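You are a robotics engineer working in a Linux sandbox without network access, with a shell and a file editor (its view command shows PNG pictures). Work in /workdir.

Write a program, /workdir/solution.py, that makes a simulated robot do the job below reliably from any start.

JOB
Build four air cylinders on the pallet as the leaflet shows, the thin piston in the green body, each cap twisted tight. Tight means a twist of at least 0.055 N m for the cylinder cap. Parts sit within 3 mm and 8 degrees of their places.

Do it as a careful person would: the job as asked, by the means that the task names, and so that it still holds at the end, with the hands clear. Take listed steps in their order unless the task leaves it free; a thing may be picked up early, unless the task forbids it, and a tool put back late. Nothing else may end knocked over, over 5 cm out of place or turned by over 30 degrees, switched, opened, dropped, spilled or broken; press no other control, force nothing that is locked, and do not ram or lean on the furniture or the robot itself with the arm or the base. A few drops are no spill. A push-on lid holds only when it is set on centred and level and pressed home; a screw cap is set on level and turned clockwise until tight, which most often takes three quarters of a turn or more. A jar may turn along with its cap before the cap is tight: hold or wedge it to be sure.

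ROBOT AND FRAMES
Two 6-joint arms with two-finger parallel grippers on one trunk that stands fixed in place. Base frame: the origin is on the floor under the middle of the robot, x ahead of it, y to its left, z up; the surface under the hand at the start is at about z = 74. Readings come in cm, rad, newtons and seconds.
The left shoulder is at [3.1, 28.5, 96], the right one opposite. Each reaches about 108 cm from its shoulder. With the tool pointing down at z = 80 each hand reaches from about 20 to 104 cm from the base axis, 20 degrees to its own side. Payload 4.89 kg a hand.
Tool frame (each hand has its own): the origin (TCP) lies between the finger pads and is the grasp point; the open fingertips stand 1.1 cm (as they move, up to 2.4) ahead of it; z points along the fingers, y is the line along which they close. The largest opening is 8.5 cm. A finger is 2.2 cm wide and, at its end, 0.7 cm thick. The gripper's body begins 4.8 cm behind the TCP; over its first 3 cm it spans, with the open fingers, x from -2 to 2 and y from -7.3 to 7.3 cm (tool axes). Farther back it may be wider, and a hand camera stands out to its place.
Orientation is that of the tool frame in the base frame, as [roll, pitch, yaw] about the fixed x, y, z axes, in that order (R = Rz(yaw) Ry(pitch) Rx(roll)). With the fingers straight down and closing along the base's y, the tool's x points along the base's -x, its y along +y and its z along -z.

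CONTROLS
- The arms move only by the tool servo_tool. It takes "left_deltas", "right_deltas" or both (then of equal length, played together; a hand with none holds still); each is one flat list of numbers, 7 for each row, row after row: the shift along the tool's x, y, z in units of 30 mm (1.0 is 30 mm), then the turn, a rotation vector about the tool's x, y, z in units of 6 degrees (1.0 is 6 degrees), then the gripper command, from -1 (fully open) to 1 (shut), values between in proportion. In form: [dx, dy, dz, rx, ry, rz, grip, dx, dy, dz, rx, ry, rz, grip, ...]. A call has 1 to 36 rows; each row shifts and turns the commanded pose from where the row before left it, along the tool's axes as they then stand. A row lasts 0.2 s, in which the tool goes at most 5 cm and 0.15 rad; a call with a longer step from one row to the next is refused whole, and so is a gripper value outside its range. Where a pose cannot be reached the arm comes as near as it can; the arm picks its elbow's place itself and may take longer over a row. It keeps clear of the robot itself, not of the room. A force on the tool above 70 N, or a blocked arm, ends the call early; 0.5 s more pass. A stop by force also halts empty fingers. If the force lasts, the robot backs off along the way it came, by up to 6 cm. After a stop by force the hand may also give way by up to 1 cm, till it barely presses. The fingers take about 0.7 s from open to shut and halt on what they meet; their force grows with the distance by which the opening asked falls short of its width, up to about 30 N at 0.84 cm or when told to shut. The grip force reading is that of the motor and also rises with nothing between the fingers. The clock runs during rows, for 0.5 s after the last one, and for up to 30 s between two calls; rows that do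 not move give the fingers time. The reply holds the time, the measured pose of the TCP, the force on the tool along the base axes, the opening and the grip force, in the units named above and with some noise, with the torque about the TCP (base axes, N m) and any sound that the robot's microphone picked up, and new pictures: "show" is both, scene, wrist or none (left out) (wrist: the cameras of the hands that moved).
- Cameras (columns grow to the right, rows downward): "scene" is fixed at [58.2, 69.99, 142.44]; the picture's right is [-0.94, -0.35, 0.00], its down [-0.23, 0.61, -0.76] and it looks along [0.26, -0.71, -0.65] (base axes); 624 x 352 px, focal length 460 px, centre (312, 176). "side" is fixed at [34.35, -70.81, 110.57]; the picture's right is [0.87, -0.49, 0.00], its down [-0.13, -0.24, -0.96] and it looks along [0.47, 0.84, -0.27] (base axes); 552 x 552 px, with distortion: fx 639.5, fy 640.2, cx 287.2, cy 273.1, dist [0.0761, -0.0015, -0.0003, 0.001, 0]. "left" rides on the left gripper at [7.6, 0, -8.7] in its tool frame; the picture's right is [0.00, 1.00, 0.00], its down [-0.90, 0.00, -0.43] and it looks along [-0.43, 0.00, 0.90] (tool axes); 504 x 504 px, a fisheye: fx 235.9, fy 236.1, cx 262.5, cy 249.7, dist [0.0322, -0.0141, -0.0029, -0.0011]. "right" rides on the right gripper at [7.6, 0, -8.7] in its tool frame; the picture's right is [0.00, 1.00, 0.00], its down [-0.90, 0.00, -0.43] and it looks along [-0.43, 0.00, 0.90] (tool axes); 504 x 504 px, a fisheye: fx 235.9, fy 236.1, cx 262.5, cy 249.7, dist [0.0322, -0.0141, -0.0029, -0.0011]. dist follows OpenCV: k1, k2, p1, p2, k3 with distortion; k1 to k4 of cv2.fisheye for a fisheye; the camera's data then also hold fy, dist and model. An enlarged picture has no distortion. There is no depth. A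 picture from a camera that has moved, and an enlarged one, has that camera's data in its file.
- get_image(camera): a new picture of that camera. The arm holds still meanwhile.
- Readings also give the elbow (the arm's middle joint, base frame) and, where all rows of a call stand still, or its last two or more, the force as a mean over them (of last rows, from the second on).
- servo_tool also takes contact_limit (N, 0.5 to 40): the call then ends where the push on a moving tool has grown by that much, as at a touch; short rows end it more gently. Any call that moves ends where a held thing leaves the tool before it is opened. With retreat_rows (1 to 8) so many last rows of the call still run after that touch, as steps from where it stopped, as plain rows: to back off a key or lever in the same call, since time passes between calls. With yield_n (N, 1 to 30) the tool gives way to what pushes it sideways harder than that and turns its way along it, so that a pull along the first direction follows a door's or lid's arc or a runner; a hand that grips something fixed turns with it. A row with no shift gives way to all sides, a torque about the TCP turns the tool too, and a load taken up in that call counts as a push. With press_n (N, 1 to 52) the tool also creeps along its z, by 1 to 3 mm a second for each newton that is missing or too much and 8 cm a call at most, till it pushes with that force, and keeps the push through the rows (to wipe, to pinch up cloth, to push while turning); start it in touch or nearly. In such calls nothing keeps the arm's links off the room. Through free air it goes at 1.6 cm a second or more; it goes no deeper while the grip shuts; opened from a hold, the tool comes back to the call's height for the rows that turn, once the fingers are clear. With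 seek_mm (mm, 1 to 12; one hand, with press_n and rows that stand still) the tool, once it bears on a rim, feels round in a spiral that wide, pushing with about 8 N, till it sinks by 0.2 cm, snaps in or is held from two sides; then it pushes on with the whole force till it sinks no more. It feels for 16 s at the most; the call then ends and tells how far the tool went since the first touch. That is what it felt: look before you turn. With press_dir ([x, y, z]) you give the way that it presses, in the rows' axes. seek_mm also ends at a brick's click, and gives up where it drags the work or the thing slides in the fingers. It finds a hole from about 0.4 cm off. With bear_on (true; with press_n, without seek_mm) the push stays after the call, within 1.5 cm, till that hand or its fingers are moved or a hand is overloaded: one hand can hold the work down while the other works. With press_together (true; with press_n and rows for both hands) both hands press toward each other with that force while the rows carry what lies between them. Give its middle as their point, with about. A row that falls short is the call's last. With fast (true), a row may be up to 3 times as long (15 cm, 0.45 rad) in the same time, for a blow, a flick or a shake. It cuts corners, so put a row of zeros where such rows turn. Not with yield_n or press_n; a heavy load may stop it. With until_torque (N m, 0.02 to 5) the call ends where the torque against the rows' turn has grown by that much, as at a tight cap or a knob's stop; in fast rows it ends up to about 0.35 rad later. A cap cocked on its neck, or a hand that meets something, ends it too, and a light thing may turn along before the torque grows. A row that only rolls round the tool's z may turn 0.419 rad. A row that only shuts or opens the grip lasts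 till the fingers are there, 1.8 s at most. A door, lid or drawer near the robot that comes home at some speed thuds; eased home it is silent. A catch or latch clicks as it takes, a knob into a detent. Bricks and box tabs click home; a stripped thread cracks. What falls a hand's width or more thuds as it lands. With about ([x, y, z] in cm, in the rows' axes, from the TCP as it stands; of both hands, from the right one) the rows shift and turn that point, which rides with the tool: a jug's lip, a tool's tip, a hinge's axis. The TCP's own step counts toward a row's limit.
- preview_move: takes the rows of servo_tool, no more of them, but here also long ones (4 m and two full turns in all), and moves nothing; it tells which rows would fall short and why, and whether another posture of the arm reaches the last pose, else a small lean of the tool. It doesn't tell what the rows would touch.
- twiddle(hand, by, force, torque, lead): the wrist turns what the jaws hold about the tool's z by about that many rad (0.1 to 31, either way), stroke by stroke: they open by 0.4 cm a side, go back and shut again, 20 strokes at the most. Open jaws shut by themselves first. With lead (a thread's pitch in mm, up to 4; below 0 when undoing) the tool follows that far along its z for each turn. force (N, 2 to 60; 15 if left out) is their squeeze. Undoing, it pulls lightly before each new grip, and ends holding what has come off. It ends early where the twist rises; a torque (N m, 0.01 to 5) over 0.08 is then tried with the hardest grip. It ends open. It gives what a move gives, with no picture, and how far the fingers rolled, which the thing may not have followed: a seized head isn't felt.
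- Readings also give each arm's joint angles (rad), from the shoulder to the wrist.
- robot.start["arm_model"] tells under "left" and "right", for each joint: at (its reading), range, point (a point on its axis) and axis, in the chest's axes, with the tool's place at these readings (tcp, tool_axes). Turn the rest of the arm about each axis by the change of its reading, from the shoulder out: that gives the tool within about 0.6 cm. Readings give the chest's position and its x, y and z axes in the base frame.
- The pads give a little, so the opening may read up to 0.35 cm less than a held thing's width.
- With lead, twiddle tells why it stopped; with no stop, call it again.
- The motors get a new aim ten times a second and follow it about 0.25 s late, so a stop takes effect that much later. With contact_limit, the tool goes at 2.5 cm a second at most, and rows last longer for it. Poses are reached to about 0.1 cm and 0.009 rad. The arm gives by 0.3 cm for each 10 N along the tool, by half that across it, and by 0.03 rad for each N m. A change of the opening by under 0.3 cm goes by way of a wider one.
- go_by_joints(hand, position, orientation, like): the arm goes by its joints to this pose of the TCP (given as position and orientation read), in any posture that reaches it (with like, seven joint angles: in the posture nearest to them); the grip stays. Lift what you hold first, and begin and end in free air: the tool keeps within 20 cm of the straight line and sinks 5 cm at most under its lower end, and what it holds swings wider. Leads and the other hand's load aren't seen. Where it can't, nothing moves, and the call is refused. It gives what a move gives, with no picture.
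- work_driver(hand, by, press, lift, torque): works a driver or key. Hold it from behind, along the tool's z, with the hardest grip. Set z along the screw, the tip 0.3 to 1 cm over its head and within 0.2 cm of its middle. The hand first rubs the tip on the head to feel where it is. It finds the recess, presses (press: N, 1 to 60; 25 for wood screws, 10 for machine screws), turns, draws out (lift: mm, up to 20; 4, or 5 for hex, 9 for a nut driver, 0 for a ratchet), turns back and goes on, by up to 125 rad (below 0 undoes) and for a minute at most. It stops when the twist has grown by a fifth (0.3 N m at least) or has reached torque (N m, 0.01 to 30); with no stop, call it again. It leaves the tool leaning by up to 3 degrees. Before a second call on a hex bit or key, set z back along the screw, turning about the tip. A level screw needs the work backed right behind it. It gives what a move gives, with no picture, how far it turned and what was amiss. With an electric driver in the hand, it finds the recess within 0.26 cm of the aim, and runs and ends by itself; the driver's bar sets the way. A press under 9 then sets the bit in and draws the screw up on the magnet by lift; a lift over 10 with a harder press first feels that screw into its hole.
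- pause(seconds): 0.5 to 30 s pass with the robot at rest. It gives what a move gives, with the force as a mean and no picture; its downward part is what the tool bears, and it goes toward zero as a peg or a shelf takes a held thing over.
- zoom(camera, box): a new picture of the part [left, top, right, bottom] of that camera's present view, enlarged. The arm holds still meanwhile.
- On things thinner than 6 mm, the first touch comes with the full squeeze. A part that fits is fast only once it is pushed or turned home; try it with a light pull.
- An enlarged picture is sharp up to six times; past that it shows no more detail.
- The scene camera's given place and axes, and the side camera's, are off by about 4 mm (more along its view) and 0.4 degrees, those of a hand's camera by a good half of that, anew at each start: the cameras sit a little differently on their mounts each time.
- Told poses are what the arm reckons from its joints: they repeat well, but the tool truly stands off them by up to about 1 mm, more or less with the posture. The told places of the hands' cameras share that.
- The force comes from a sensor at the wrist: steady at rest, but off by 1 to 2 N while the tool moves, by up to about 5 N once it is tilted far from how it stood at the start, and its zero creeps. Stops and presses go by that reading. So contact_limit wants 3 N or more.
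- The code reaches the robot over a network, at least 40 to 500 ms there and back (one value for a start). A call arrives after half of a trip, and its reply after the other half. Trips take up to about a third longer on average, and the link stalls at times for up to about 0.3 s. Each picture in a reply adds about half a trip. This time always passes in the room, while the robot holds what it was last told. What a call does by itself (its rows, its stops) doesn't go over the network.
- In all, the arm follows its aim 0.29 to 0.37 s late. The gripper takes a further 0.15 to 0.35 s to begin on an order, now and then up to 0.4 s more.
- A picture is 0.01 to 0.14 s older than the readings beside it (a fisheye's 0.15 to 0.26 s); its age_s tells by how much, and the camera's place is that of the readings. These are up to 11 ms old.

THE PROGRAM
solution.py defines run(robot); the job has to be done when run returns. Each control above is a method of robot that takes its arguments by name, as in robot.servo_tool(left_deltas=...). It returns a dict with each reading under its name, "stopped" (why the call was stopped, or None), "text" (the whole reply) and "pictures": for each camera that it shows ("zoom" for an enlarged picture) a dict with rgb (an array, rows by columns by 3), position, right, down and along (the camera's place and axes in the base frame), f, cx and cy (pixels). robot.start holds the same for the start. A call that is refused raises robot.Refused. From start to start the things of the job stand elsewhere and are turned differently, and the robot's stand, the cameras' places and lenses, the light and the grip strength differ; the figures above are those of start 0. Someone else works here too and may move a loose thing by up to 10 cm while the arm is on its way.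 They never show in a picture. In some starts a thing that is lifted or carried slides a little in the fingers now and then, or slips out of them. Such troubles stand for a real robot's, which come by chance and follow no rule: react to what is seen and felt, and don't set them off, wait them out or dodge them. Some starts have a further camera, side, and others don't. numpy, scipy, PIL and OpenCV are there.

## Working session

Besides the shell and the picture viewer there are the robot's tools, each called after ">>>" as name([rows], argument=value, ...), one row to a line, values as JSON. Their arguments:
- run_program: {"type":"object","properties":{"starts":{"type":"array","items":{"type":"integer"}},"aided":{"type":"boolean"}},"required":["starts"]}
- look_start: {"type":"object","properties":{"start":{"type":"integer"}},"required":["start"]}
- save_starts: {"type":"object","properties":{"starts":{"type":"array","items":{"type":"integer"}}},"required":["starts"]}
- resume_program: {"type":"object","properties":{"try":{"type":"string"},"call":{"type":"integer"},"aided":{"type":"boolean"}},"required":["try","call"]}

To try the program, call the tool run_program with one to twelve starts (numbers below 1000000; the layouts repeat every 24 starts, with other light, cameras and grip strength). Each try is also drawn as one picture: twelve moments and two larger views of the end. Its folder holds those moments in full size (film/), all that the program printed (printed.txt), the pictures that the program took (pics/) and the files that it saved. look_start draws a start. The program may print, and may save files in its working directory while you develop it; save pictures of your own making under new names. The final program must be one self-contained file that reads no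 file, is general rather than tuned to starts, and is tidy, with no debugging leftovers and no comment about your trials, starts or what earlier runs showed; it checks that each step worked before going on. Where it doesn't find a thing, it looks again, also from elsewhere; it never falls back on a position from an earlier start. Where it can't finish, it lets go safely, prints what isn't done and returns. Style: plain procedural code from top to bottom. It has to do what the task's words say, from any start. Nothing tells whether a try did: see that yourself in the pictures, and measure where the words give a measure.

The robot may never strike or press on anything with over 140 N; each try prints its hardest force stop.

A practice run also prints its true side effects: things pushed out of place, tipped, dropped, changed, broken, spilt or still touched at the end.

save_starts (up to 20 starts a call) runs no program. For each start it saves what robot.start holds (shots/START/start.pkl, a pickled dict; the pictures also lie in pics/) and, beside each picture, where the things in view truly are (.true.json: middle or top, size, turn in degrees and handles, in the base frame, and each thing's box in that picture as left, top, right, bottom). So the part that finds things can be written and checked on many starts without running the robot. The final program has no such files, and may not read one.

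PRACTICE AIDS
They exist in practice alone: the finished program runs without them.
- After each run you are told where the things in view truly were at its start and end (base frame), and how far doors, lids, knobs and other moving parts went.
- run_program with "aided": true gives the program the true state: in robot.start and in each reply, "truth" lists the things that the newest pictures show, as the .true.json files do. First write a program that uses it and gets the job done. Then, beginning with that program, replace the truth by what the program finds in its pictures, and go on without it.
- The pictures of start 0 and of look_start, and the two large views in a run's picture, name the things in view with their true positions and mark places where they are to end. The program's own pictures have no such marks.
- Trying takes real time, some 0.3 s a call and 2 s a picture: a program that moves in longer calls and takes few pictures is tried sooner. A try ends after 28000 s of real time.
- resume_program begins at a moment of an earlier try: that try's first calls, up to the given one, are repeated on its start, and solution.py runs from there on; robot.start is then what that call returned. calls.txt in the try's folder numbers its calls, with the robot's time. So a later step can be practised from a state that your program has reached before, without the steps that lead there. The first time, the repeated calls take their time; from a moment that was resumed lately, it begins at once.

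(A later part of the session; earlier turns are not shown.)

```bash
cd /workdir && sed -n 1,520p solution.py
```

```text
"""Build four air cylinders on the pallet: bodies, pistons, springs, then caps, each cap twisted tight.

The hand cameras are calibrated on the fingers and then survey the table. Each part is found by its colour, measured
by fitting a model of its edges, and measured again in the fingers, together with the opening that is to take it.
After any trouble the table is surveyed anew and the step is repeated. Lengths are in cm, in the base frame.
"""
from itertools import product

import cv2
import numpy as np
from scipy import ndimage
from scipy.spatial.transform import Rotation

UP = np.array([0.0, 0.0, 1.0])
TABLE = 74.0
CAMERA_PLACE = np.array([7.6, 0.0, -8.7])
CAMERA_AXES = np.array([[0, -0.9029, -0.4299], [1, 0, 0], [0, -0.4299, 0.9029]])
EDGE_TRUST = 0.1
CHANNELS = {"grey": lambda r, g, b: (r + g + b) / 3,
            "orange": lambda r, g, b: np.minimum(r - b, 1.5 * (r - g)),
            "green": lambda r, g, b: np.minimum(g - r, 2 * (g - b)),
            "blue": lambda r, g, b: b - g,
            "yellow": lambda r, g, b: np.minimum(g - b, r - b) - np.maximum(r - g, 0) / 2,
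            "red": lambda r, g, b: r - g + 2 * np.minimum(b - g, 0),
            "pale": lambda r, g, b: 2 * np.minimum(np.minimum(r, g), b) - np.maximum(np.maximum(r, g), b)}
LEAST_TINT = {"orange": 0.5, "green": 0.25, "blue": 0.38, "yellow": 0.1, "red": -0.05, "pale": 0.1}

# Each kind of part: height and radius (cm), and the channel in which it stands out.
PARTS = {"orange body": (2.5, 2.0, "orange"), "green body": (2.26, 2.0, "green"), "cap": (0.8, 2.0, "yellow"),
         "silver body": (2.5, 2.0, "pale"), "wide piston": (2.1, 0.98, "blue"), "thin piston": (2.1, 0.79, "yellow"),
         "spring": (1.45, 0.735, "red")}
ROD = 0.385
UPRIGHT = (1, 1, 0.01, 1e-4, 1e-4)
POCKET_RADIUS = 2.07
PALLET_TOP = 78.04
POCKET_DEPTH = 0.62
LABEL = (4.6, 0.25, 0.65, 2.6)

# The leaflet's arrangement, in the pallet's frame: x toward the label, y to the left of that.
POCKETS = [((3.315, 5.78), ("orange body", "wide piston", "spring", "cap")),
           ((3.315, -5.78), ("silver body", "wide piston", "spring", "cap")),
           ((-3.315, 5.78), ("green body", "thin piston", "spring", "cap")),
           ((-3.315, -5.78), ("orange body", "wide piston", "spring", "cap"))]

# How each family is gripped (cm): its width there, and how far under its top the fingertips reach.
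GRIPS = {"body": (4.0, 1.15), "piston": (0.77, 0.6), "spring": (1.47, 0.5), "cap": (4.0, 0.46)}
LEAST_SHARE = {"body": 0.45, "piston": 0.55, "spring": 0.42, "cap": 0.4}
CAP_SKIRT = 0.37
CAP_RISE = 0.43
BORE_FLOOR = 0.27
PISTON_HEAD = 0.42
PRESS_GAP = 1.1
TWIST = 0.075
GIVE = np.array([0.015, 0.015, 0.03])

SIDES = {"left": 1, "right": -1}
STRETCH = 81.2
# The hand and the obstacles are taken as larger than they are, so a little overlap is still tried, with care.
LEAST_ROOM = -1.2
CARRY_HEIGHT = 87.5
HOVER = 3.5
TILTS = range(-65, 36, 5)
# The gripper's body, camera and last wrist joint as spheres in the tool frame: x, y, z, radius.
HAND_BODY = [(0, 0, -7.5, 2.7), (0, 0, -11.5, 4.3), (0, 0, -15, 4.3), (0, 0, -19, 4.3), (0, 0, -24.2, 5.0),
             (7.6, 0, -9.5, 2.8), (5, 0, -11.5, 2.5), (-4, 0, -11, 2.0)]

CELL = 0.125
MAP_X, MAP_Y = np.arange(50, 118, CELL), np.arange(-56, 62, CELL)

state = {}


def unit(v):
    return v / np.maximum(np.linalg.norm(v, axis=-1, keepdims=True), 1e-9)


def family(kind):
    return kind.split()[-1]


def project(view, points):
    q = (points - view["eye"]) @ view["axes"]
    return q[..., :2] / np.maximum(q[..., 2:], 1e-3) * view["f"] + view["centre"]


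def sample(image, pixels):
    """Bilinear values at pixels; those outside the picture repeat its border."""
    return ndimage.map_coordinates(image, [pixels[..., 1], pixels[..., 0]], order=1, mode="nearest")


def channel(view, name):
    """One grey picture in which things of the named colour are bright."""
    if name not in view:
        view[name] = cv2.GaussianBlur(CHANNELS[name](*cv2.split(view["rgb"])), (0, 0), 0.7)
    return view[name]


def image_normals(view, points, along, outward):
    """Pixels of edge points and the unit normals there, pointing to the edge's outer side."""
    pixels = project(view, points)
    t = project(view, points + 0.01 * along) - pixels
    n = unit(t[:, ::-1] * [-1, 1])
    side = np.sum((project(view, points + 0.01 * outward) - pixels) * n, axis=1)
    return pixels, n * np.where(side < 0, -1, 1)[:, None]


def placed(view, model, position, axes):
    """A model's visible edges at a pose: channel, points in its own frame, pixels and normals."""
    for name, points, along, outward in model(view, axes.T @ (view["eye"] - position)):
        pixels, normals = image_normals(view, position + points @ axes.T, along @ axes.T, outward @ axes.T)
        seen = sample(view["hidden"], pixels) == 0 if "hidden" in view else slice(None)
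        yield name, points[seen], pixels[seen], normals[seen]


def edge_scores(view, model, position, axes, shifts, step):
    """For positions shifted on a grid, how well the model's edges lie on the picture's."""
    blur = max(1.0, 0.45 * step * view["f"] / np.linalg.norm(view["eye"] - position))
    blur, total, count = round(blur, 1), np.zeros(len(shifts)), 0
    for name, points, _, normals in placed(view, model, position, axes):
        if (name, blur) not in view:
            smooth = cv2.GaussianBlur(channel(view, name), (0, 0), blur)
            g = np.dstack(np.gradient(smooth)[::-1]) * blur
            view[name, blur] = np.pad(g / (np.linalg.norm(g, axis=2, keepdims=True) + 2.0), ((1, 1), (1, 1), (0, 0)))
        g = view[name, blur]
        pixels = project(view, (position + points[::2] @ axes.T) + shifts[:, None])
        u = np.clip(np.rint(pixels).astype(int) + 1, 0, np.array(g.shape[1::-1]) - 1)
        total -= np.sum(g[u[..., 1], u[..., 0]] * normals[::2], axis=(1, 2))
        count += len(points[::2])
    return total / max(count, 1)


def best_shift(view, model, position, axes, shifts, step):
    scores = edge_scores(view, model, position, axes, shifts, step)
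    return position + shifts[np.argmax(scores)], scores.max()


def find_edges(image, pixels, normals, reach):
    """Along each normal, the steepest fall within reach: its offset in pixels and its strength."""
    t = np.arange(-reach - 3, reach + 3.01, 0.5)
    profiles = sample(image, pixels[:, None] + t[None, :, None] * normals[:, None])
    fall = -2 * ndimage.gaussian_filter1d(profiles, 1.6, axis=1, order=1, mode="nearest")[:, 5:-5]
    t = t[5:-5]
    peak = (fall[:, 1:-1] >= fall[:, :-2]) & (fall[:, 1:-1] > fall[:, 2:])
    k = np.argmax(np.where(peak, fall[:, 1:-1] * (1 - 0.5 * (t[1:-1] / reach) ** 2), -1), axis=1) + 1
    i = np.arange(len(pixels))
    a, b, c = fall[i, k - 1], fall[i, k], fall[i, k + 1]
    offset = t[k] + 0.25 * np.clip((a - c) / np.minimum(a - 2 * b + c, -1e-9), -1, 1)
    inside = np.all((pixels > 2) & (pixels < np.array(image.shape[::-1]) - 3), axis=1)
    return offset, np.where(peak[i, k - 1] & inside, b, 0)


def fit_model(views, model, position, axes, spread, reaches=(7, 4, 2.5, 2)):
    """Refine a pose until the model's edges lie on the pictures' edges.

    spread: how far the pose may be off, as three shifts (cm) and three turns (rad) in the base axes.
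    Returns the pose and the share of the edges that was found.
    """
    spread = np.array(spread, float)
    total = np.zeros(6)
    for reach in reaches:
        rows, offsets, weights = [], [], []
        for view in views:
            for name, points, pixels, normals in placed(view, model, position, axes):
                offset, strength = find_edges(channel(view, name), pixels, normals, reach)
                arms = points @ axes.T
                moves = [e + 0 * arms for e in np.eye(3)] + [np.cross(e, arms) for e in np.eye(3)]
                rows.append(np.column_stack([
                    np.sum((project(view, position + arms + 1e-4 * m) - pixels) * normals, axis=1) / 1e-4
                    for m in moves]))
                offsets.append(offset)
                weights.append(np.clip(strength / 2.5 - 0.2, 0, 1))
        rows, offsets, weights = np.vstack(rows), np.concatenate(offsets), np.concatenate(weights)
        step = np.zeros(6)
        for scale in np.geomspace(reach, reach / 4, 6):
            w = weights / (1 + ((offsets - rows @ step) / scale) ** 2) ** 2 * EDGE_TRUST
            step = np.linalg.solve(rows.T @ (rows * w[:, None]) + np.diag(spread ** -2.0),
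                                   rows.T @ (w * offsets) - total / spread ** 2)
        total += step
        position = position + step[:3]
        axes = Rotation.from_rotvec(step[3:]).as_matrix() @ axes
    tolerance = max(1.3, 0.02 * views[0]["f"] / np.linalg.norm(views[0]["eye"] - position))
    found = (np.abs(offsets - rows @ step) < tolerance) & (weights > 0.15)
    return position, axes, float(np.sum(found) / max(len(found), 20))


def ring(name, radius, height, sign=1, eye=None, side=0, count=72):
    """A level circle, bright inside (sign 1) or outside; side 1 keeps the arc that faces the eye, -1 the rest."""
    a = np.arange(count) * 2 * np.pi / count
    out = np.column_stack([np.cos(a), np.sin(a), 0 * a])
    if side:
        out = out[side * (out @ eye - radius) > 0]
    return name, out * radius + [0, 0, height], np.cross(UP, out), out * sign


def flanks(name, radius, low, high, eye, count=10):
    """The two straight lines of an upright cylinder's outline."""
    reach = np.hypot(eye[0], eye[1])
    count = count if reach > radius + 2 else 0
    half = np.arccos(min(1.0, radius / reach))
    a = np.arctan2(eye[1], eye[0]) + np.repeat([-half, half], count)
    out = np.column_stack([np.cos(a), np.sin(a), 0 * a])
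    return name, out * radius + np.outer(np.tile(np.linspace(low, high, count), 2), UP), UP + 0 * out, out


def tip_depth(gap):
    """How far the fingertips stand ahead of the TCP at an opening."""
    return np.sqrt(5.7 ** 2 - (gap / 2 - 0.58) ** 2) - 3.27


def finger_model(view, eye):
    """The edges of the two finger pads in the tool frame, at the opening of that view."""
    inner, base = view["gap"] / 2 + 0.004, tip_depth(view["gap"]) - 3.70
    edges = []
    for s in (-1, 1):
        for x, y, z, outward in ((1.095, 0.159, np.linspace(0.2, 3.0, 20), (0, -s, 0)),
                                 (1.095, 0.666, np.linspace(0.2, 2.3, 20), (0, s, 0)),
                                 (-1.095, 0.0, np.linspace(0.3, 3.0, 20), (0, s, 0)),
                                 (1.095, np.linspace(0.25, 0.6, 8), 0.0, (0, 0, -1)),
                                 (1.095, np.linspace(0.05, 0.6, 10), 3.381, (0, 0, -1))):
            points = np.column_stack(np.broadcast_arrays(x, s * (inner + y), base + z))
            outward = outward + 0 * points
            edges.append(("grey", points, np.cross(outward, [1, 0, 0]), outward))
    return edges


def grid(step, *ranges):
    """Shifts on a grid that reaches so far along x, y and z."""
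    lines = [np.arange(-np.floor(r / step), np.floor(r / step) + 1) * step for r in ranges]
    return np.stack(np.meshgrid(*lines), axis=-1).reshape(-1, 3)


def mount_from_fingers(views):
    """The camera's true place and axes in the tool frame, from pictures given in that frame."""
    position, axes = np.zeros(3), np.eye(3)
    for step, reach in ((0.12, 0.85), (0.04, 0.2)):
        position, _ = best_shift(views[0], finger_model, position, axes, grid(step, reach, reach, reach), step)
    position, axes, found = fit_model(views, finger_model, position, axes, [0.5] * 3 + [0.005] * 3, (10, 7, 4, 3, 2))
    return axes.T @ (views[0]["eye"] - position), axes.T @ views[0]["axes"], found


def finger_mask(view, position, axes, gap):
    """The part of a hand camera's picture that the fingers cover."""
    mask = np.zeros(view["rgb"].shape[:2], np.uint8)
    tip = tip_depth(gap)
    for s in (-1, 1):
        corners = np.array([[x, s * (gap / 2 + y), tip + z] for x in (-1.15, 1.15)
                            for y, z in ((-0.03, 0.03), (0.75, 0.03), (-0.03, -3.8), (2.4, -3.8), (1.6, -1.5))])
        pixels = project(view, position + corners @ axes.T)
        cv2.fillConvexPoly(mask, cv2.convexHull(np.rint(pixels).astype(np.int32)), 255)
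    return mask


def body_edges(kind, eye):
    top, radius, colour = PARTS[kind]
    bore = 0.885 if kind == "green body" else 1.075
    return [ring("grey", 1.232, top - 0.03), ring("grey", 1.722, top - 0.01, -1), ring("grey", bore, top - 0.02, -1),
            ring(colour, radius, top - 0.02)]


def piston_edges(kind, eye):
    _, radius, colour = PARTS[kind]
    name, points, along, outward = ring(colour, radius, 0.39, 1, eye, -1)
    sight = eye - points
    reach = np.clip(-np.sum(points[:, :2] * sight[:, :2], axis=1) / np.sum(sight[:, :2] ** 2, axis=1), 0,
                    1.7 / sight[:, 2])
    clear = np.linalg.norm((points + reach[:, None] * sight)[:, :2], axis=1) > ROD
    edges = [(name, points[clear], along[clear], outward[clear]), ring(colour, radius, 0.03, 1, eye, 1)]
    if np.hypot(eye[0], eye[1]) > 0.42 * eye[2]:
        edges.append(ring(colour, ROD, 2.03, 1, eye, -1, 36))
    return edges


def spring_edges(kind, eye):
    """Both sides of the coiled wire."""
    turns = np.linspace(0, 4.5, 130)
    a = 2 * np.pi * turns
    wire = np.column_stack([0.685 * np.cos(a), 0.685 * np.sin(a), np.interp(turns, [0.55, 3.95], [0.07, 1.4])])
    along = unit(np.gradient(wire, axis=0))
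    across = unit(np.cross(along, eye - wire))
    return [("red", wire + 0.05 * s * across, along, s * across) for s in (-1, 1)]


def cap_edges(kind, eye):
    return [ring("yellow", 2.0, 0.76, 1, count=108), ring("yellow", 0.5, 0.78, -1, count=36)]


def part_model(kind):
    """The edges of a part that stands upright with the middle of its foot at the origin."""
    edges = {"body": body_edges, "piston": piston_edges, "spring": spring_edges, "cap": cap_edges}[family(kind)]
    return lambda view, eye: edges(kind, eye)


def top_model(kind):
    """What shows of a piston or a spring that stands in a body."""
    if kind == "spring":
        return lambda view, eye: [(name, *(a[arrays[0][:, 2] > 1.05] for a in arrays))
                                  for name, *arrays in spring_edges(kind, eye)]
    return lambda view, eye: [ring(PARTS[kind][2], ROD - 0.02, 2.07, count=36)]


def cylinders(kind):
    """A part's outer shape as a stack of cylinders: the radius, the lower and the upper end of each."""
    height, radius, _ = PARTS[kind]
    if "piston" in kind:
        return [(radius, 0, PISTON_HEAD), (ROD, PISTON_HEAD, height)]
    return [(radius, CAP_SKIRT * (kind == "cap"), height)]


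def extent(kind, direction):
    """How far a part reaches from its middle in a direction, which is given in the part's own axes."""
    across, middle = np.hypot(direction[0], direction[1]), PARTS[kind][0] / 2
    return max(radius * across + (end - middle) * direction[2] for radius, *ends in cylinders(kind) for end in ends)


def outline_model(kind):
    """The outline of a part as it is seen from any side."""
    def model(view, eye):
        edges, colour = [], PARTS[kind][2]
        for radius, low, high in cylinders(kind):
            arcs = [ring(colour, radius - 0.01, z - 0.03 * s, 1, eye, np.sign(s * (z - eye[2])), int(45 * radius))
                    for z, s in ((low, -1), (high, 1))]
            sides = flanks(colour, radius, low + 0.05, high - 0.05, eye, int(7 * (high - low)))
            for (_, points, along, outward), end in zip((*arcs, sides), (-UP, UP, 0)):
                clear = np.ones(len(points), bool)
                for r, a, b in set(cylinders(kind)) - {(radius, low, high)}:
                    x, y, z = (points + np.arange(-2.5, 2.5, 0.07)[:, None, None] * unit(eye - points)).T
                    clear = ~np.any((np.hypot(x, y) < r) & (a < z) & (z < b), axis=1)
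                edges.append((colour, points[clear], along[clear], (outward + end)[clear]))
        return edges
    return model


def attitudes(kind):
    """The axes of a part that stands, leans or lies, as far as its outline tells these apart."""
    piston = "piston" in kind
    lying = [(106 if piston else 90, heading) for heading in range(0, 360 if piston else 180, 10)]
    leaning = product((22, 45, 68) + (87, 130, 155) * piston, range(0, 360, 30))
    return Rotation.from_euler("yz", [(0, 0), *lying, *leaning] + [(180, 0)] * piston, degrees=True).as_matrix()


def match_part(views, kind, model, axes, middles, step):
    """The best of many places for the middle of a part with these axes: its score in all views, its foot and axes."""
    feet = middles - PARTS[kind][0] / 2 * axes[:, 2]
    centre = feet.mean(axis=0)
    scores = sum(edge_scores(view, model, centre, axes, feet - centre, step) for view in views)
    return scores.max(), feet[np.argmax(scores)], axes


def contrast_at(view, points):
    grey = sample(channel(view, "grey"), project(view, points))
    return grey.std() / grey.mean()


def end_for_end(kind, foot, axes):
    """The other pose that gives a body, a spring or a cap the same outline."""
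    _, low, high = cylinders(kind)[0]
    return foot + (low + high) * axes[:, 2], axes * [1, -1, -1]


def right_way_round(views, kind, foot, axes):
    """Turn a pose end for end where need be: a body's closed end and a cap's top look plain, their other ends don't."""
    _, low, high = cylinders(kind)[0]
    poses = [(foot, axes), end_for_end(kind, foot, axes)]
    level, outward = (high, 1) if kind == "cap" else (low, -1)
    view, end = max(product(views, (0, 1)), key=lambda c: outward * unit(c[0]["eye"] - foot) @ poses[c[1]][1][:, 2])
    rings = np.array([ring("", radius, level)[1] for radius in np.arange(0.75, 1.8, 0.1)])
    pixels = project(view, poses[end][0] + rings @ poses[end][1].T)
    grey = sample(channel(view, "grey"), pixels)[:, ~sample(view["hidden"], pixels).any(axis=0)]
    ribs = np.median(np.abs(np.diff(np.log(grey + 5), axis=0)).max(axis=0)) if grey.size else 0
    return poses[end if ribs < 0.15 else 1 - end]


def fit_fallen(views, kind, rests):
    """Find how a part lies that rests on one of many points: its foot, its axes and the share of its edges found."""
    model, reaches = outline_model(kind), (9, 6, 4, 2.5, 2)
    tries = [match_part(views, kind, model, axes, rests + extent(kind, -axes[2]) * UP, 0.25)
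             for axes in attitudes(kind)]
    if kind == "spring":
        _, foot, axes = max(tries, key=lambda t: t[0])
        middles = foot + PARTS[kind][0] / 2 * axes[:, 2] + grid(0.07, 0.28, 0.28, 0.21)
        model, reaches = part_model(kind), (5, 3, 2)
        tries = [match_part(views, kind, model, axes @ turned(spin), middles, 0.07)
                 for axes in attitudes(kind) for spin in np.arange(12) * np.pi / 6]
    fits = [fit_model(views, model, foot, axes, [0.3] * 3 + [0.2] * 3, reaches)
            for _, foot, axes in sorted(tries, key=lambda t: -t[0])[:8]]
    foot, axes, share = max(fits, key=lambda fit: fit[2])
    return *(right_way_round(views, kind, foot, axes) if family(kind) in ("body", "cap") else (foot, axes)), share


def pocket_model(view, eye):
    return [ring("grey", POCKET_RADIUS, 0, -1)]


def turned(angle):
    return Rotation.from_rotvec(angle * UP).as_matrix()


def fit_part(views, kind, position, axes, reach, spread):
    """Search a part within reach of a position, then fit it: its foot, its axes and the share found."""
    model = part_model(kind)
    spins = np.arange(16) * np.pi / 8 if kind == "spring" else [0.0]
    step = max(0.04, reach / 12)
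    shifts = grid(step, reach, reach, 0)
    tries = [(*best_shift(views[0], model, position, axes @ turned(a), shifts, step), a) for a in spins]
    if step > 0.04:
        position = max(tries, key=lambda t: t[1])[0]
        return fit_part(views, kind, position, axes, min(0.4, 2.5 * step), spread)
    position, _, spin = max(tries, key=lambda t: t[1])
    return fit_model(views, model, position, axes @ turned(spin), [*spread, 0.5 if kind == "spring" else 1e-4])


def rectangle(x, y, half_x, half_y, corner):
    """The sides of a level rectangle that is bright inside, up to so far from its corners."""
    edges = []
    for outward, half, length in (([1, 0, 0], half_x, half_y - corner), ([0, 1, 0], half_y, half_x - corner)):
        for s in (-1, 1):
            out = s * np.tile(outward, (int(6 * length) + 2, 1))
            along = np.cross(UP, out)
            points = [x, y, 0] + half * out + np.linspace(-length, length, len(out))[:, None] * along
            edges.append(("grey", points, along, out))
    return edges


def pallet_model(view, eye):
    """The pallet's top plate with its label, its middle hole and its empty pockets, from the middle of that plate."""
    name, points, along, outward = ring("grey", POCKET_RADIUS, 0, -1, count=40)
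    rims = [(name, points + [*p["seat"], 0], along, outward) for p in state["pockets"] if not p["contents"]]
    return rectangle(0, 0, 5.5, 8.3, 1.3) + rectangle(*LABEL, 0.1) + [ring("grey", 0.3, 0, -1, count=16)] + rims


class Trouble(Exception):
    """A step did not go as it should."""


def call(control, **arguments):
    """Use a control that moves or waits, and keep its readings."""
    state["now"] = getattr(state["robot"], control)(**arguments)
    return state["now"]


def reading(hand, name):
    return np.array(state["now"][f"{hand}_{name}"], float)


def tool_pose(hand):
    return reading(hand, "position"), Rotation.from_euler("xyz", reading(hand, "orientation")).as_matrix()


def tool_axes(yaw, tilt):
    """Fingers down with the camera toward the robot, then leant away from the camera and turned (degrees)."""
    return Rotation.from_euler("yz", [-tilt, yaw], degrees=True).as_matrix() @ np.diag([-1.0, 1.0, -1.0])


def yaw_and_tilt(axes):
    return np.degrees([np.arctan2(-axes[0, 1], axes[1, 1]), np.arctan2(-axes[2, 0], -axes[2, 2])])


def follow(hand, poses, settle=1, **options):
    """Send the tool through poses, one row each. Returns why it stopped early, or None."""
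    rows = []
    position, axes = state["aim"][hand]
    for goal, goal_axes in poses + poses[-1:] * settle:
        turn = Rotation.from_matrix(axes.T @ goal_axes).as_rotvec(degrees=True)
        rows.append([*(axes.T @ (goal - position) / 3), *(turn / 6), state["grip"][hand]])
        position, axes = goal, goal_axes
    for first in range(0, len(rows), 36):
        deltas = np.ravel(rows[first:first + 36]).tolist()
        reply = call("servo_tool", show="none", **{f"{hand}_deltas": deltas}, **options)
        stopped = reply["stopped"] or ("out of reach" if "out of reach" in reply["text"] else None)
        if stopped:
            break
    if stopped or "press_n" in options:
        position, axes = tool_pose(hand)
    if "press_n" in options:
        position = position - axes @ (GIVE * (axes.T @ reading(hand, "ft_force")))
    state["aim"][hand] = (position, axes)
    return stopped


def line(start, goal, step=4.0, turn=0.13):
    """Poses along the straight way between two poses."""
    rotation = Rotation.from_matrix(start[1].T @ goal[1]).as_rotvec()
    count = int(np.ceil(max(1, np.linalg.norm(goal[0] - start[0]) / step, np.linalg.norm(rotation) / turn)))
    return [(start[0] + t * (goal[0] - start[0]), start[1] @ Rotation.from_rotvec(t * rotation).as_matrix())
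            for t in np.arange(1, count + 1) / count]


def glide(hand, poses, **options):
    """Follow poses through free air and check the arrival. The tracked aim is drawn toward the measured pose."""
    stopped = follow(hand, poses, **options)
    if np.linalg.norm(tool_pose(hand)[0] - poses[-1][0]) > 0.3:
        call("pause", seconds=0.5)
    (goal, goal_axes), (stands, axes) = poses[-1], tool_pose(hand)
    off = Rotation.from_matrix(goal_axes.T @ axes).as_rotvec()
    if stopped or np.linalg.norm(stands - goal) > 0.6 or np.linalg.norm(off) > 0.04:
        state["aim"][hand] = (stands, axes)
        raise Trouble(f"the {hand} hand did not arrive ({stopped or 'off its aim'})")
    state["aim"][hand] = (goal + 0.4 * (stands - goal), goal_axes @ Rotation.from_rotvec(0.4 * off).as_matrix())


def move(hand, position, axes=None, step=4.0):
    aim = state["aim"][hand]
    glide(hand, line(aim, (position, aim[1] if axes is None else axes), step))


def rise(hand, by):
    """Go straight up, and go on where the call ends because the fingers leave what they touched."""
    goal = (tool_pose(hand)[0] + by * UP, state["aim"][hand][1])
    for _ in range(3):
        stopped = follow(hand, line(state["aim"][hand], goal, 1.0))
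        if not stopped and np.linalg.norm(tool_pose(hand)[0] - goal[0]) < 0.3:
            break
        state["aim"][hand] = tool_pose(hand)


def lower(hand, by, step=0.15, limit=4):
    """Go slowly straight down. Returns whether something was touched on the way."""
    position, axes = state["aim"][hand]
    return bool(follow(hand, line((position, axes), (position - by * UP, axes), step), contact_limit=limit))
```

```bash
cd /workdir && sed -n 521,1020p solution.py
```

```text
def downward(hand):
    """The way in the tool's axes along which a press pushes straight down, allowing for how the arm gives."""
    return unit(GIVE * -state["aim"][hand][1][2]).tolist()


def set_gap(hand, gap):
    grip = float(np.clip(1 - 2 * gap / 8.5, -1, 1))
    if grip != state["grip"][hand]:
        state["grip"][hand] = grip
        follow(hand, [state["aim"][hand]], settle=3)
    return float(reading(hand, "finger_gap"))


def look(hand, point, radius):
    """An enlarged picture from a hand's camera of all that lies within radius of a point."""
    position, axes = tool_pose(hand)
    place, mount = state["mount"][hand]
    eye, camera = position + axes @ place, axes @ mount
    lens = state["lens"][hand]
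    q = (point - eye) @ camera
    angle = np.arctan2(np.hypot(q[0], q[1]), q[2])
    bent = angle * np.polyval([*lens["dist"][::-1], 1], angle ** 2)
    half = np.clip(lens["f"] * np.arcsin(min(0.9, radius / np.linalg.norm(q))), 32, 200)
    middle = np.clip(lens["f"] * bent * unit(q[:2]) + [lens["cx"], lens["cy"]], half, 503 - half)
    box = np.rint([*(middle - half), *(middle + half)]).astype(int).tolist()
    picture = state["robot"].zoom(camera=hand, box=box)["pictures"]["zoom"]
    view = {"rgb": picture["rgb"].astype(np.float32), "eye": eye, "axes": camera, "f": picture["f"],
            "centre": np.array([picture["cx"], picture["cy"]]), "gap": float(reading(hand, "finger_gap"))}
    view["hidden"] = finger_mask(view, position, axes, view["gap"])
    return view


def calibrate(hand):
    """Find how the hand's camera sits on its mount from the edges of the finger pads."""
    views = []
    for gap, radius in ((5, 3.85), (2, 2.45)):
        set_gap(hand, gap)
        position, axes = tool_pose(hand)
        view = look(hand, position, radius)
        del view["hidden"]
        views.append({**view, "eye": axes.T @ (view["eye"] - position), "axes": axes.T @ view["axes"]})
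    place, mount, found = mount_from_fingers(views)
    if found > 0.6:
        state["mount"][hand] = (place, mount)
    return found > 0.6


def begin(robot):
    state.update(robot=robot, now=robot.start, aim={}, grip={}, mount={}, lens={}, held=None, hand=None, trouble=None,
                 parts=[], pallet=None, fixed=np.zeros((0, 4)), mapped=False, failed=[],
                 pockets=[{"seat": seat, "wanted": wanted, "contents": [], "tight": False} for seat, wanted in POCKETS])
    for hand in SIDES:
        state["aim"][hand] = tool_pose(hand)
        state["grip"][hand] = -1.0
        state["mount"][hand] = (CAMERA_PLACE, CAMERA_AXES)
        state["lens"][hand] = robot.get_image(camera=hand)["pictures"][hand]


def top_view(view, height):
    """A picture redrawn on a level plane, on the grid MAP_X by MAP_Y, and where it is valid."""
    points = np.dstack(np.broadcast_arrays(MAP_X[:, None], MAP_Y[None, :], height))
    pixels = project(view, points).astype(np.float32)
    rgb = cv2.remap(view["rgb"], pixels, None, cv2.INTER_LINEAR, borderMode=cv2.BORDER_REPLICATE)
    hidden = cv2.remap(view["hidden"], pixels, None, cv2.INTER_NEAREST, borderValue=255)
    return rgb, hidden == 0


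def disc(outer, inner=-1.0):
    """A kernel that takes the mean over a disc or a ring."""
    r = np.hypot(*np.meshgrid(*[np.arange(-int(outer / CELL), int(outer / CELL) + 1) * CELL] * 2))
    kernel = ((r <= outer) & (r > inner)).astype(np.float32)
    return kernel / kernel.sum()


def spots(view, kind, ground):
    """Places on a level where something of a part's colour and size stands out: (contrast, foot)."""
    height, radius, colour = PARTS[kind]
    rgb, valid = top_view(view, ground + (0.4 if "piston" in kind else 0.8 * height))
    brightness = np.maximum(rgb.mean(axis=2), 25)
    if colour == "pale":
        tint = ndimage.gaussian_gradient_magnitude(np.log(brightness), 0.8) * 2.5
    else:
        tint = CHANNELS[colour](*cv2.split(rgb)) / brightness
    coloured = np.clip((tint - LEAST_TINT[colour]) / 0.25, 0, 1)
    inside = cv2.filter2D(coloured, -1, disc(radius, 0.9 if "body" in kind else -1))
    contrast = inside - 1.5 * cv2.filter2D(coloured, -1, disc(radius + 1.3, radius + 0.4))
    valid = ndimage.minimum_filter(valid, int(2 * radius / CELL) + 3)
    peaks = valid & (contrast == ndimage.maximum_filter(contrast, int(3 / CELL))) & (contrast > 0.15)
    return [(contrast[i, j], np.array([MAP_X[i], MAP_Y[j], ground])) for i, j in np.argwhere(peaks)]


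def middle_of(part):
    return part["foot"] + PARTS[part["kind"]][0] / 2 * part["axes"][:, 2]


def parts_at(place, parts, margin):
    return [p for p in parts if np.linalg.norm((middle_of(p) - place)[:2]) < PARTS[p["kind"]][1] + margin]


def on_leaflet(place):
    return np.hypot(*(state["leaflets"][:, :2] - place[:2]).T).min() < 1


def find_parts(views, kind):
    """The parts of a kind that stand on the table apart from the known ones, the surest first."""
    found = []
    for contrast, foot, view in sorted([(*s, v) for v in views for s in spots(v, kind, TABLE)], key=lambda s: -s[0]):
        if parts_at(foot, state["parts"] + found, 0.9) or on_leaflet(foot) or on_pallet(foot, 0):
            continue
        foot, axes, share = fit_part([view], kind, foot, np.eye(3), 0.6, UPRIGHT)
        if share > (0.3 if kind == "spring" else 0.6):
            found.append({"kind": kind, "foot": foot, "axes": axes, "score": share + contrast})
    return sorted(found, key=lambda p: -p["score"])


def foot_in(pocket, layer):
    """Where the foot of a layer's part stands once it is in its pocket."""
    levels = (0, BORE_FLOOR, BORE_FLOOR + PISTON_HEAD, PARTS[pocket["wanted"][0]][0] - CAP_SKIRT)
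    return pocket["place"] + (levels[layer] - POCKET_DEPTH) * UP


def without_known(view, kind):
    """A copy of a view in which the known parts of a kind's colour, loose or built in, are painted over."""
    known = [(p["kind"], p["foot"], p["axes"]) for p in state["parts"]]
    for pocket in state["pockets"]:
        known += [(built, foot_in(pocket, layer), np.eye(3)) for layer, built in enumerate(pocket["contents"])]
    rgb, ground = view["rgb"].copy(), np.median(view["rgb"], axis=(0, 1)).tolist()
    for other, foot, axes in known:
        for radius, *ends in cylinders(other) * (PARTS[other][2] == PARTS[kind][2]):
            outline = foot + np.vstack([ring("", radius + 0.2, z)[1] for z in ends]) @ axes.T
            if np.all((outline - view["eye"]) @ view["axes"][:, 2] > 1):
                cv2.fillConvexPoly(rgb, cv2.convexHull(np.rint(project(view, outline)).astype(np.int32)), ground)
    return {"rgb": rgb, **{name: view[name] for name in ("eye", "axes", "f", "centre", "hidden")}}


def likely_places(views, kind, near):
    """Places on the table or the pallet where a part that went astray near a point may lie, the likeliest first."""
    rated, places = [], []
    for view, ground in product([without_known(view, kind) for view in views], (TABLE, PALLET_TOP)):
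        for contrast, place in spots(view, kind, ground):
            crossing = place + (view["eye"] - place) * (PALLET_TOP + 1 - ground) / (view["eye"][2] - ground)
            if on_pallet(crossing, 0) == (ground > TABLE) and not on_leaflet(place):
                filled = any(p["contents"] and np.linalg.norm(p["place"] - place) < 2.5 for p in state["pockets"])
                taken = filled or bool(parts_at(place, state["parts"], 0.9))
                rated.append((contrast - 0.015 * np.linalg.norm((place - near)[:2]) - 0.4 * taken, place))
    for _, place in sorted(rated, key=lambda r: -r[0]):
        if all(np.linalg.norm(place - p) > 2.2 for p in places):
            places.append(place)
    return places


def on_pallet(points, margin):
    position, axes = state["pallet"]
    return np.all(np.abs((points[..., :2] - position[:2]) @ axes[:2, :2]) < np.add([6.1, 8.8], margin), axis=-1)


def plan_view(views, height):
    """All pictures merged on a level plane, as a view from far above."""
    total, weight = 0.0, 1e-6
    for view in views:
        rgb, valid = top_view(view, height)
        share = np.minimum(ndimage.distance_transform_edt(valid), 40)[..., None] * view["f"] ** 2
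        total, weight = total + rgb * share, weight + share
    return {"rgb": (total / weight).astype(np.float32), "eye": np.array([MAP_X[0], MAP_Y[0], height + 1000]),
            "axes": np.array([[0, 1, 0], [1, 0, 0], [0, 0, -1.0]]), "f": 1000 / CELL, "centre": np.zeros(2)}


def find_pallet(plan):
    """The middle of the pallet's plate, its axes and the share of its edges found; near its last place if known."""
    middle, axes = state["pallet"] or (np.array([84, 6, PALLET_TOP]), np.eye(3))
    shifts, most = (grid(0.4, 11, 11, 0), 48) if state["pallet"] else (grid(0.6, 15, 26, 0), 90)
    tries = [(*best_shift(plan, pallet_model, middle, axes @ turned(a), shifts, 0.5), a)
             for a in np.radians(np.arange(-most, most, 6))]
    position, _, angle = max(tries, key=lambda t: t[1])
    spread = (1, 1, 1e-4, 1e-5, 1e-5, 0.1)
    return fit_model([plan], pallet_model, position, axes @ turned(angle), spread, (6, 4, 2.5, 2))


def table_edge(views, beyond):
    """The y of the table's left edge, which is the first long line along x to the left of beyond."""
    for view in views:
        rgb, valid = top_view(view, TABLE)
        slope = ndimage.gaussian_filter(np.log(rgb + 10), (2, 1.5, 0), order=(0, 1, 0))
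        rows = (MAP_X > 66) & (MAP_X < 82)
        line_strength = np.linalg.norm(np.median(slope[rows], axis=0), axis=1)
        lines = (line_strength > 0.01) & valid[rows].all(axis=0) & (MAP_Y > beyond) & (MAP_Y < beyond + 30)
        if lines.any():
            return MAP_Y[np.argmax(lines)]
    return beyond + 2


def as_posts(top):
    """A map of heights as upright posts 1 cm apart: x, y, radius, top."""
    top = ndimage.maximum_filter(top, 5)[2::8, 2::8]
    i, j = np.nonzero(top > 0)
    return np.column_stack([MAP_X[2::8][i], MAP_Y[2::8][j], np.full(len(i), 0.55), top[i, j]])


def find_leaflets(views):
    """The leaflets, which lean back from where warm paper begins behind the pallet, as posts."""
    middle = state["pallet"][0]
    rgb = plan_view(views, TABLE)["rgb"] + 5
    warmth = cv2.blur(np.log(rgb[..., 0] / rgb[..., 2]), (5, 3))
    change = np.roll(warmth, -4, axis=0) - np.roll(warmth, 4, axis=0)
    edge = (change > 0.14) & (change < 0.6) & (np.abs(MAP_X - middle[0] - 12) < 5)[:, None]
    edge = ndimage.binary_opening(edge, np.ones((2, 40)))
    starts = np.where(edge.any(axis=0), MAP_X[np.argmax(edge, axis=0)] + 0.3, np.inf)
    behind = np.abs(MAP_Y - middle[1]) < 14
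    starts[behind] = np.minimum(starts[behind], min(starts[np.abs(MAP_Y - middle[1]) < 20].min(), middle[0] + 11))
    depth = MAP_X[:, None] - np.where(starts < ndimage.minimum_filter(starts, 160) + 2.5, starts, np.inf)
    return as_posts(np.where((depth > 0.3) & (depth < 17), np.minimum(TABLE + 1.96 * depth, 100.5), 0))


def find_others(views):
    """The cabinet beside the table and the things of the next workplace, as posts."""
    points = np.dstack(np.meshgrid(MAP_X, MAP_Y, indexing="ij"))
    middle = state["pallet"][0]
    thing, seen = np.all(points < [middle[0] + 8, middle[1] - 12], axis=2), False
    for part in state["parts"]:
        thing &= np.linalg.norm(points - middle_of(part)[:2], axis=2) > PARTS[part["kind"]][1] + 1.0
    for view in views:
        rgb, valid = top_view(view, TABLE)
        shade = np.log(rgb + 5)
        ground = ndimage.median_filter(shade[::8, ::8], (13, 13, 1)).repeat(8, axis=0).repeat(8, axis=1)
        tape = ndimage.maximum_filter(CHANNELS["yellow"](*cv2.split(rgb)) > 0.3 * rgb.mean(axis=2), 7)
        thing &= ndimage.grey_closing((np.abs(shade - ground).max(axis=2) > 0.2) & ~tape, 13) | ~valid
        seen = seen | valid
    top = np.where(ndimage.grey_opening(thing & seen & (points[..., 0] > 62), 10), TABLE + 8.3, 0)
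    edge = table_edge(views, max([middle[1] + 12] + [p["foot"][1] + 2.5 for p in state["parts"]]))
    return as_posts(np.where(np.abs(points[..., 1] - edge - 12.8) < 9, 90.7, top))


def hand_spheres(gap):
    """The hand as spheres in the tool frame: x, y, z, radius."""
    tip, half = tip_depth(gap), gap / 2
    finger = [(half + 0.35, tip - 0.4, 0.4), (half + 0.35, tip - 1.5, 0.4), (half + 0.9, tip - 2.8, 0.6),
              (half + 1.6, tip - 4.3, 1.0), (half + 2.2, tip - 5.4, 1.2), (5.6, -7.5, 1.6)]
    return [(x, s * y, z, r) for y, z, r in finger for x in (-0.7, 0.7) for s in (-1, 1)] + HAND_BODY


def obstacles(spare=None):
    """All that stands in the way, as posts. What stands at the point spare is left out, and the pallet under it."""
    things = [(*middle_of(p)[:2], PARTS[p["kind"]][1] + 0.4 * (1 - abs(p["axes"][2, 2])),
               middle_of(p)[2] + extent(p["kind"], p["axes"][2])) for p in state["parts"]]
    things += [(*p["place"][:2], 2.0, PALLET_TOP + 2.4) for p in state["pockets"] if p["contents"]]
    things = [t for t in things if spare is None or np.hypot(t[0] - spare[0], t[1] - spare[1]) > 1]
    if state["pallet"] and (spare is None or not on_pallet(spare, 0)):
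        position, axes = state["pallet"]
        things += [(*p[:2], 0.7, PALLET_TOP) for p in position + grid(0.9, 5.5, 8.2, 0) @ axes.T]
    return np.vstack([state["fixed"], *things])


def clearance(centres, radius, posts):
    """How far balls stay from the posts and, unless they are as small as the fingers, from the table."""
    low, high = centres.min(axis=0) - radius - 5, centres.max(axis=0) + radius + 5
    near = posts[np.all((posts[:, :2] > low[:2]) & (posts[:, :2] < high[:2]), axis=1) & (posts[:, 3] > low[2])]
    aside = np.maximum(np.linalg.norm(centres[:, None, :2] - near[:, :2], axis=2) - near[:, 2], 0)
    above = np.maximum(centres[:, 2:] - near[:, 3], 0)
    least = np.hypot(aside, above).min(axis=1, initial=99)
    return (np.minimum(least, centres[:, 2] - TABLE) if radius > 1.5 else least) - radius


def room(hand, poses, spheres, posts):
    """For each pose, how far (up to 3 cm) hand and arm stay from the posts and the arm from its limits.

    What the arm lacks counts threefold, since only the hand feels a touch.
    """
    positions, axes = (np.array(v) for v in zip(*poses))
    side = SIDES[hand]
    shoulder = np.array([6, 42 * side, 96])
    wrist = positions - 24.2 * axes[:, :, 2] - shoulder
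    heading = np.arctan2(wrist[:, 1], wrist[:, 0]) + side * np.arcsin(13.4 / np.hypot(wrist[:, 0], wrist[:, 1]))
    outward = side * np.column_stack([-np.sin(heading), np.cos(heading), 0 * heading])
    across = np.cross(axes[:, :, 2], side * outward)
    wrist += 13.4 * outward - 10 * unit(across)
    stretch = np.linalg.norm(wrist, axis=1)
    bend = np.sqrt(np.maximum(40.85 ** 2 - stretch ** 2 / 4, 0))
    elbow = 0.52 * wrist + bend[:, None] * unit(np.cross(wrist, side * outward))
    roll = np.arccos(np.clip(-np.sum(unit(across) * axes[:, :, 0], axis=1), -1, 1))
    arm = np.min([STRETCH - stretch, 20 * (3.0 - roll), 20 * (np.linalg.norm(across, axis=1) - 0.3),
                  *(clearance(shoulder + wrist - d * outward, 6.2, posts) for d in (-0.5, 6.5, 13.4)),
                  *(clearance(shoulder + wrist + t * (elbow - wrist), 5, posts) for t in (0.2, 0.4, 0.6, 0.8))], axis=0)
    gripper = [clearance(positions + axes @ s[:3], s[3], posts) for s in np.array(spheres)]
    return np.min([arm, 3 * arm, *gripper], axis=0, initial=3)


def tip_pose(tip, yaw, tilt, gap):
    """The tool's pose with a point between its fingertips, the nearer to their lower corners the more it leans."""
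    axes = tool_axes(yaw, tilt)
    return tip - axes @ [np.clip(0.02 * tilt, -0.9, 0.9), 0, tip_depth(gap)], axes


def best_yaw(hand, tip, tilt, gap, sweep=0):
    """The yaw that leaves the most room at a point and above it, also when turned on by sweep: (room, yaw)."""
    yaws = np.arange(-120 - sweep, 121, 5)
    poses = [tip_pose(tip + up * UP, yaw + turn, tilt, gap)
             for yaw in yaws for up in (0, HOVER) for turn in {0, sweep / 2, sweep}]
    rooms = room(hand, poses, hand_spheres(gap), obstacles(tip)).reshape(len(yaws), -1).min(axis=1)
    best = np.argmax(np.minimum(rooms, 1.5) - 0.002 * np.abs(yaws + sweep / 2))
    return min(rooms[best], 1.5), yaws[best]


def grip_height(kind):
    return PARTS[kind][0] - GRIPS[family(kind)][1]


def mouth_of(pocket):
    """The middle of the opening that takes a pocket's next part."""
    height = PARTS[pocket["wanted"][0]][0] - POCKET_DEPTH if pocket["contents"] else 0
    return np.array([*pocket["place"][:2], PALLET_TOP + height])


def plan_carry(kind, start, goal, steepest):
    """The hand and lean that best serve a part at both places: (room, hand, tilt, first yaw, second yaw)."""
    plans, gap = [], 2 * PARTS[kind][1] + 1.2
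    for hand in SIDES:
        for tilt in np.arange(0, steepest + 1, 2.5):
            first, yaw = best_yaw(hand, start + grip_height(kind) * UP, tilt, gap)
            second, end_yaw = best_yaw(hand, goal + grip_height(kind) * UP, tilt, gap, -25 * (kind == "cap"))
            least = min(first, second)
            merit = least + 0.2 * (first + second) - 0.02 * tilt + 0.002 * SIDES[hand] * (start[1] + goal[1])
            plans.append((merit, (least, hand, tilt, yaw, end_yaw)))
            if least >= 1.5:
                break
    return max(plans, key=lambda plan: plan[0])[1]


def plan_drag(part):
    """The best way to draw a body nearer with one fingertip on its top: (room, hand, opening, pose, shift).

    The other finger is the nearer one, as far off as keeps it clear of the table.
    """
    height, radius, _ = PARTS[part["kind"]]
    posts, plans = obstacles(part["foot"]), []
    for hand, tilt, side in product(SIDES, range(16, 41), (-1, 1)):
        gap, options = (height - 0.3) / np.sin(np.radians(tilt)) - 0.7, []
        tip = (0, side * gap / 2, tip_depth(gap))
        for yaw, heading in product(range(-30, 31, 5), (0, -0.4, 0.4)):
            axes, back = tool_axes(yaw, tilt) @ turned(side * np.pi / 2), -turned(heading)[:, 0]
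            options.append(((part["foot"] + height * UP + 0.7 * back - axes @ tip, axes), 6 * back))
        poses = [(position + s, axes) for (position, axes), shift in options for s in (HOVER * UP, 0, shift / 2, shift)]
        rooms = room(hand, poses, hand_spheres(gap) + [(*tip, radius)], posts).reshape(-1, 4).min(axis=1)
        plans += [(left, hand, gap, *option) for left, option in zip(rooms, options)]
    return max(plans, key=lambda plan: plan[0] - 0.5 * failures_at(plan[3][0], plan[3][1][:, 1]))


def free_spot(y=0):
    """A free place on the table before the pallet, near a given y; both hands reach the middle."""
    middle, posts = state["pallet"][0], obstacles()
    places = np.array([middle[0] - 13, middle[1], TABLE]) + grid(1.0, 3, 22, 0)
    apart = (np.linalg.norm(places[:, None, :2] - posts[:, :2], axis=2) - posts[:, 2]).min(axis=1)
    return places[np.argmax(np.minimum(apart, 6) - 0.05 * np.abs(places[:, 1] - y))]


def grip_pose(part, yaw, tilt):
    """How the fingers take a part by its widest piece, however it lies: the pose, the width, how much they cover."""
    kind, axis, middle, axes = part["kind"], part["axes"][:, 2], middle_of(part), tool_axes(yaw, tilt)
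    x, y, z = axes.T
    _, low, high = cylinders(kind)[0]
    point = part["foot"] + (low + high) / 2 * axis
    point = point + y * ((middle - point) @ y)
    point = point - x * np.clip(0.04 * tilt * abs(axis[2]) - 0.45 * (x @ axis), -0.9, 0.9)
    width = extent(kind, y @ part["axes"]) + extent(kind, -y @ part["axes"])
    rims = [mouth_of(p)[2] for p in state["pockets"] if p["contents"] and np.linalg.norm((p["place"] - middle)[:2]) < 1]
    ground = max([middle[2] - extent(kind, -part["axes"][2]), *rims])
    depth = min(0.6, (point[2] - 1.1 * abs(x[2]) - ground - 0.12) / -z[2])
    return point + (depth - tip_depth(width)) * z, axes, width, depth + abs(axis @ z) * (high - low) / 2


def grips_on(part, hand):
    """The grips by which a hand can take a fallen part: (merit, room, pose, width, opening).

    A square grip, centred and wide open, is best; the others serve where there is no room for it or it has failed.
    """
    axis, posts = part["axes"][:, 2], obstacles(middle_of(part))
    for yaw in np.degrees(np.arctan2(axis[1], axis[0])) + np.arange(0, 360, 15):
        grips, (aside, across, _) = [], tool_axes(yaw, 0).T
        for tilt in TILTS:
            position, axes, width, cover = grip_pose(part, yaw, tilt)
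            merit = 2 * min(cover, 0.42) - 0.004 * abs(tilt) - 2 * min((axis @ across) ** 2, 1 - (axis @ across) ** 2)
            grips += [(merit - abs(s), position + s * aside, axes) for s in (0, -0.55, 0.55) if cover > 0.12]
        for slack in (1.2, 0.5) * bool(grips):
            poses = [(position + up * UP, axes) for _, position, axes in grips for up in (0, HOVER)]
            rooms = room(hand, poses, hand_spheres(width + slack), posts).reshape(-1, 2).min(axis=1)
            for (merit, position, axes), left in zip(grips, rooms):
                merit += 0.8 * slack + 2 * min(left, 0.4) + 6 * min(left, 0.1) - 1.2 * failures_at(position, across)
                yield merit, left, (position, axes), width, width + slack


def failures_at(position, across=None):
    """How many grips have failed near a place; with across, only those that closed along much the same line."""
    return sum(np.linalg.norm(position - p) < 4 and (across is None or abs(across @ y) > 0.94)
               for p, y in state["failed"])


def plan_righting(part):
    """The grip, and the way of setting down, that leave a fallen part most nearly upright.

    Returns the room that is left, the hand, the grip, and the place, yaw and tilt to set down with.
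    """
    kind, plans = part["kind"], []
    foot, axes = end_for_end(kind, part["foot"], part["axes"])
    either_way = [part] + [{"kind": kind, "foot": foot, "axes": axes}] * (kind == "spring")
    ups = np.array([tool_axes(0, tilt)[2] for tilt in TILTS])
    for hand in SIDES:
        places = [free_spot(y * SIDES[hand]) for y in (12, 0, -12)]
        ends = [max(((*best_yaw(hand, spot + 0.3 * UP, tilt, 2 * PARTS[kind][1] + 1), tilt, spot) for spot in places),
                    key=lambda end: end[0]) for tilt in TILTS]
        ease = np.array([2 * min(left, 0.8) - 0.004 * abs(tilt) for left, _, tilt, _ in ends])
        for lying in either_way:
            for merit, first, (position, axes), *widths in grips_on(lying, hand):
                merits = merit + ease - np.arccos(np.clip(ups @ axes.T @ lying["axes"][:, 2], -1, 1))
                second, yaw, tilt, spot = ends[np.argmax(merits)]
                plans.append((merits.max(), (min(first, second), hand, (position, axes, *widths), (spot, yaw, tilt))))
    return max(plans, key=lambda plan: plan[0], default=(0, (-np.inf, None, None, None)))[1]


def viewpoints(place):
    """Up to three poses, each with its hand, that show a place from different sides, past fingers and other things."""
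    target, posts, options, chosen = place + 0.8 * UP, obstacles(), [], []
    for yaw, tilt, aside, distance in product(range(-90, 91, 30), (-30, -5, 20), (-0.45, 0, 0.45), (19, 26)):
        axes = tool_axes(yaw, tilt)
        sight = axes @ unit(np.array([-0.15, aside, 1]))
        clear = np.minimum(clearance(target - np.outer(np.arange(1, 7), sight), 0, posts), 2).mean()
        options.append((1.5 * clear - 0.003 * abs(yaw) - 0.05 * distance - 2 * abs(sight[2] + 0.9), sight,
                        (target - distance * sight - axes @ CAMERA_PLACE, axes)))
    rooms = {hand: room(hand, [pose for _, _, pose in options], hand_spheres(2.3), posts) for hand in SIDES}
    options = [(merit + 0.3 * (hand == state["hand"]), sight, hand, pose)
               for hand in SIDES for (merit, sight, pose), left in zip(options, rooms[hand]) if left > 1]
    for _ in range(3 * bool(options)):
        chosen.append(max(options, key=lambda o: o[0] + sum(
            3 * min(np.linalg.norm(o[1] - c[1]), 0.6) + 0.3 * (o[2] == c[2]) for c in chosen)))
    return [(hand, pose) for _, _, hand, pose in chosen]


def plan_hover(point, gap, sweep=0):
    """The best way to stand over a point and to turn there by sweep: (room, yaw, hand, tilt)."""
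    plans = [(*best_yaw(hand, point, tilt, gap, sweep), hand, tilt) for hand in SIDES for tilt in range(0, 36, 5)]
    return max(plans, key=lambda p: p[0] - 0.03 * p[3] + 0.2 * (p[2] == state["hand"]))


def ways(start, goal):
    """Ways between two poses at carrying height: the plainest first, then drawn back, upright or turning round."""
    (yaw, tilt), (end_yaw, end_tilt) = yaw_and_tilt(start[1]), yaw_and_tilt(goal[1])
    shortest = (end_yaw - yaw + 180) % 360 - 180
    for turn, lean, (limit, level) in product((shortest, shortest - np.copysign(360, shortest)), (1, 0),
                                              ((120, 0), (86, 0), (78, 0), (70, 8))):
        first, last = (np.array([min(p[0], limit), p[1], max(p[2], CARRY_HEIGHT + level)]) for p in (start[0], goal[0]))
        middle = [(first + t * (last - first), tool_axes(yaw + t * turn, lean * (tilt + t * (end_tilt - tilt))))
                  for t in np.linspace(0, 1, 2 + int(abs(turn) / 40))]
        stops = [start, (first, start[1]), *middle[lean:len(middle) - lean], (last, goal[1]), goal]
        yield [pose for a, b in zip(stops, stops[1:]) for pose in line(a, b, 3.0)]


def travel(hand, position, axes):
    """Go to a pose by the first way that leaves room enough; where the best one is tight, slowly and feeling."""
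    start, gap, posts = state["aim"][hand], float(reading(hand, "finger_gap")), obstacles()
    spheres = hand_spheres(gap) + [(0, 0, tip_depth(gap), gap / 2)] * bool(state["held"])
    at_start, at_goal = room(hand, [start, (position, axes)], spheres, posts)
    best = (-np.inf, None)
    for poses in ways(start, (position, axes)):
        least = room(hand, poses, spheres, posts).min()
        if least > best[0] + 0.1:
            best = (least, poses)
        if least > min(at_start, at_goal, 1.0) - 0.1:
            break
    if best[0] < min(at_start - 0.3, LEAST_ROOM):
        raise Trouble(f"the {hand} hand has no clear way")
    glide(hand, best[1], **({"contact_limit": 10} if best[0] < 0.1 else {}))


def park(hand):
    travel(hand, np.array([52, 36 * SIDES[hand], 104.0]), tool_axes(0, 0))


def use(hand):
    """Make way for a hand: the one that worked before it goes aside."""
    if state["hand"] not in (hand, None):
        park(state["hand"])
    state["hand"] = hand


def hover(point, gap, sweep=0):
    """Bring the better placed hand over a point. Returns that hand."""
    _, yaw, hand, tilt = plan_hover(point, gap, sweep)
    use(hand)
    set_gap(hand, gap)
    travel(hand, *tip_pose(point + HOVER * UP, yaw, tilt, gap))
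    return hand


def overview(ys):
    """Pictures of the table from above, two from each of these places along it."""
    views = []
    for y in ys:
        hand = "left" if y > 0 else "right"
        use(hand)
        set_gap(hand, 8.5)
        axes = tool_axes(0, 5)
```

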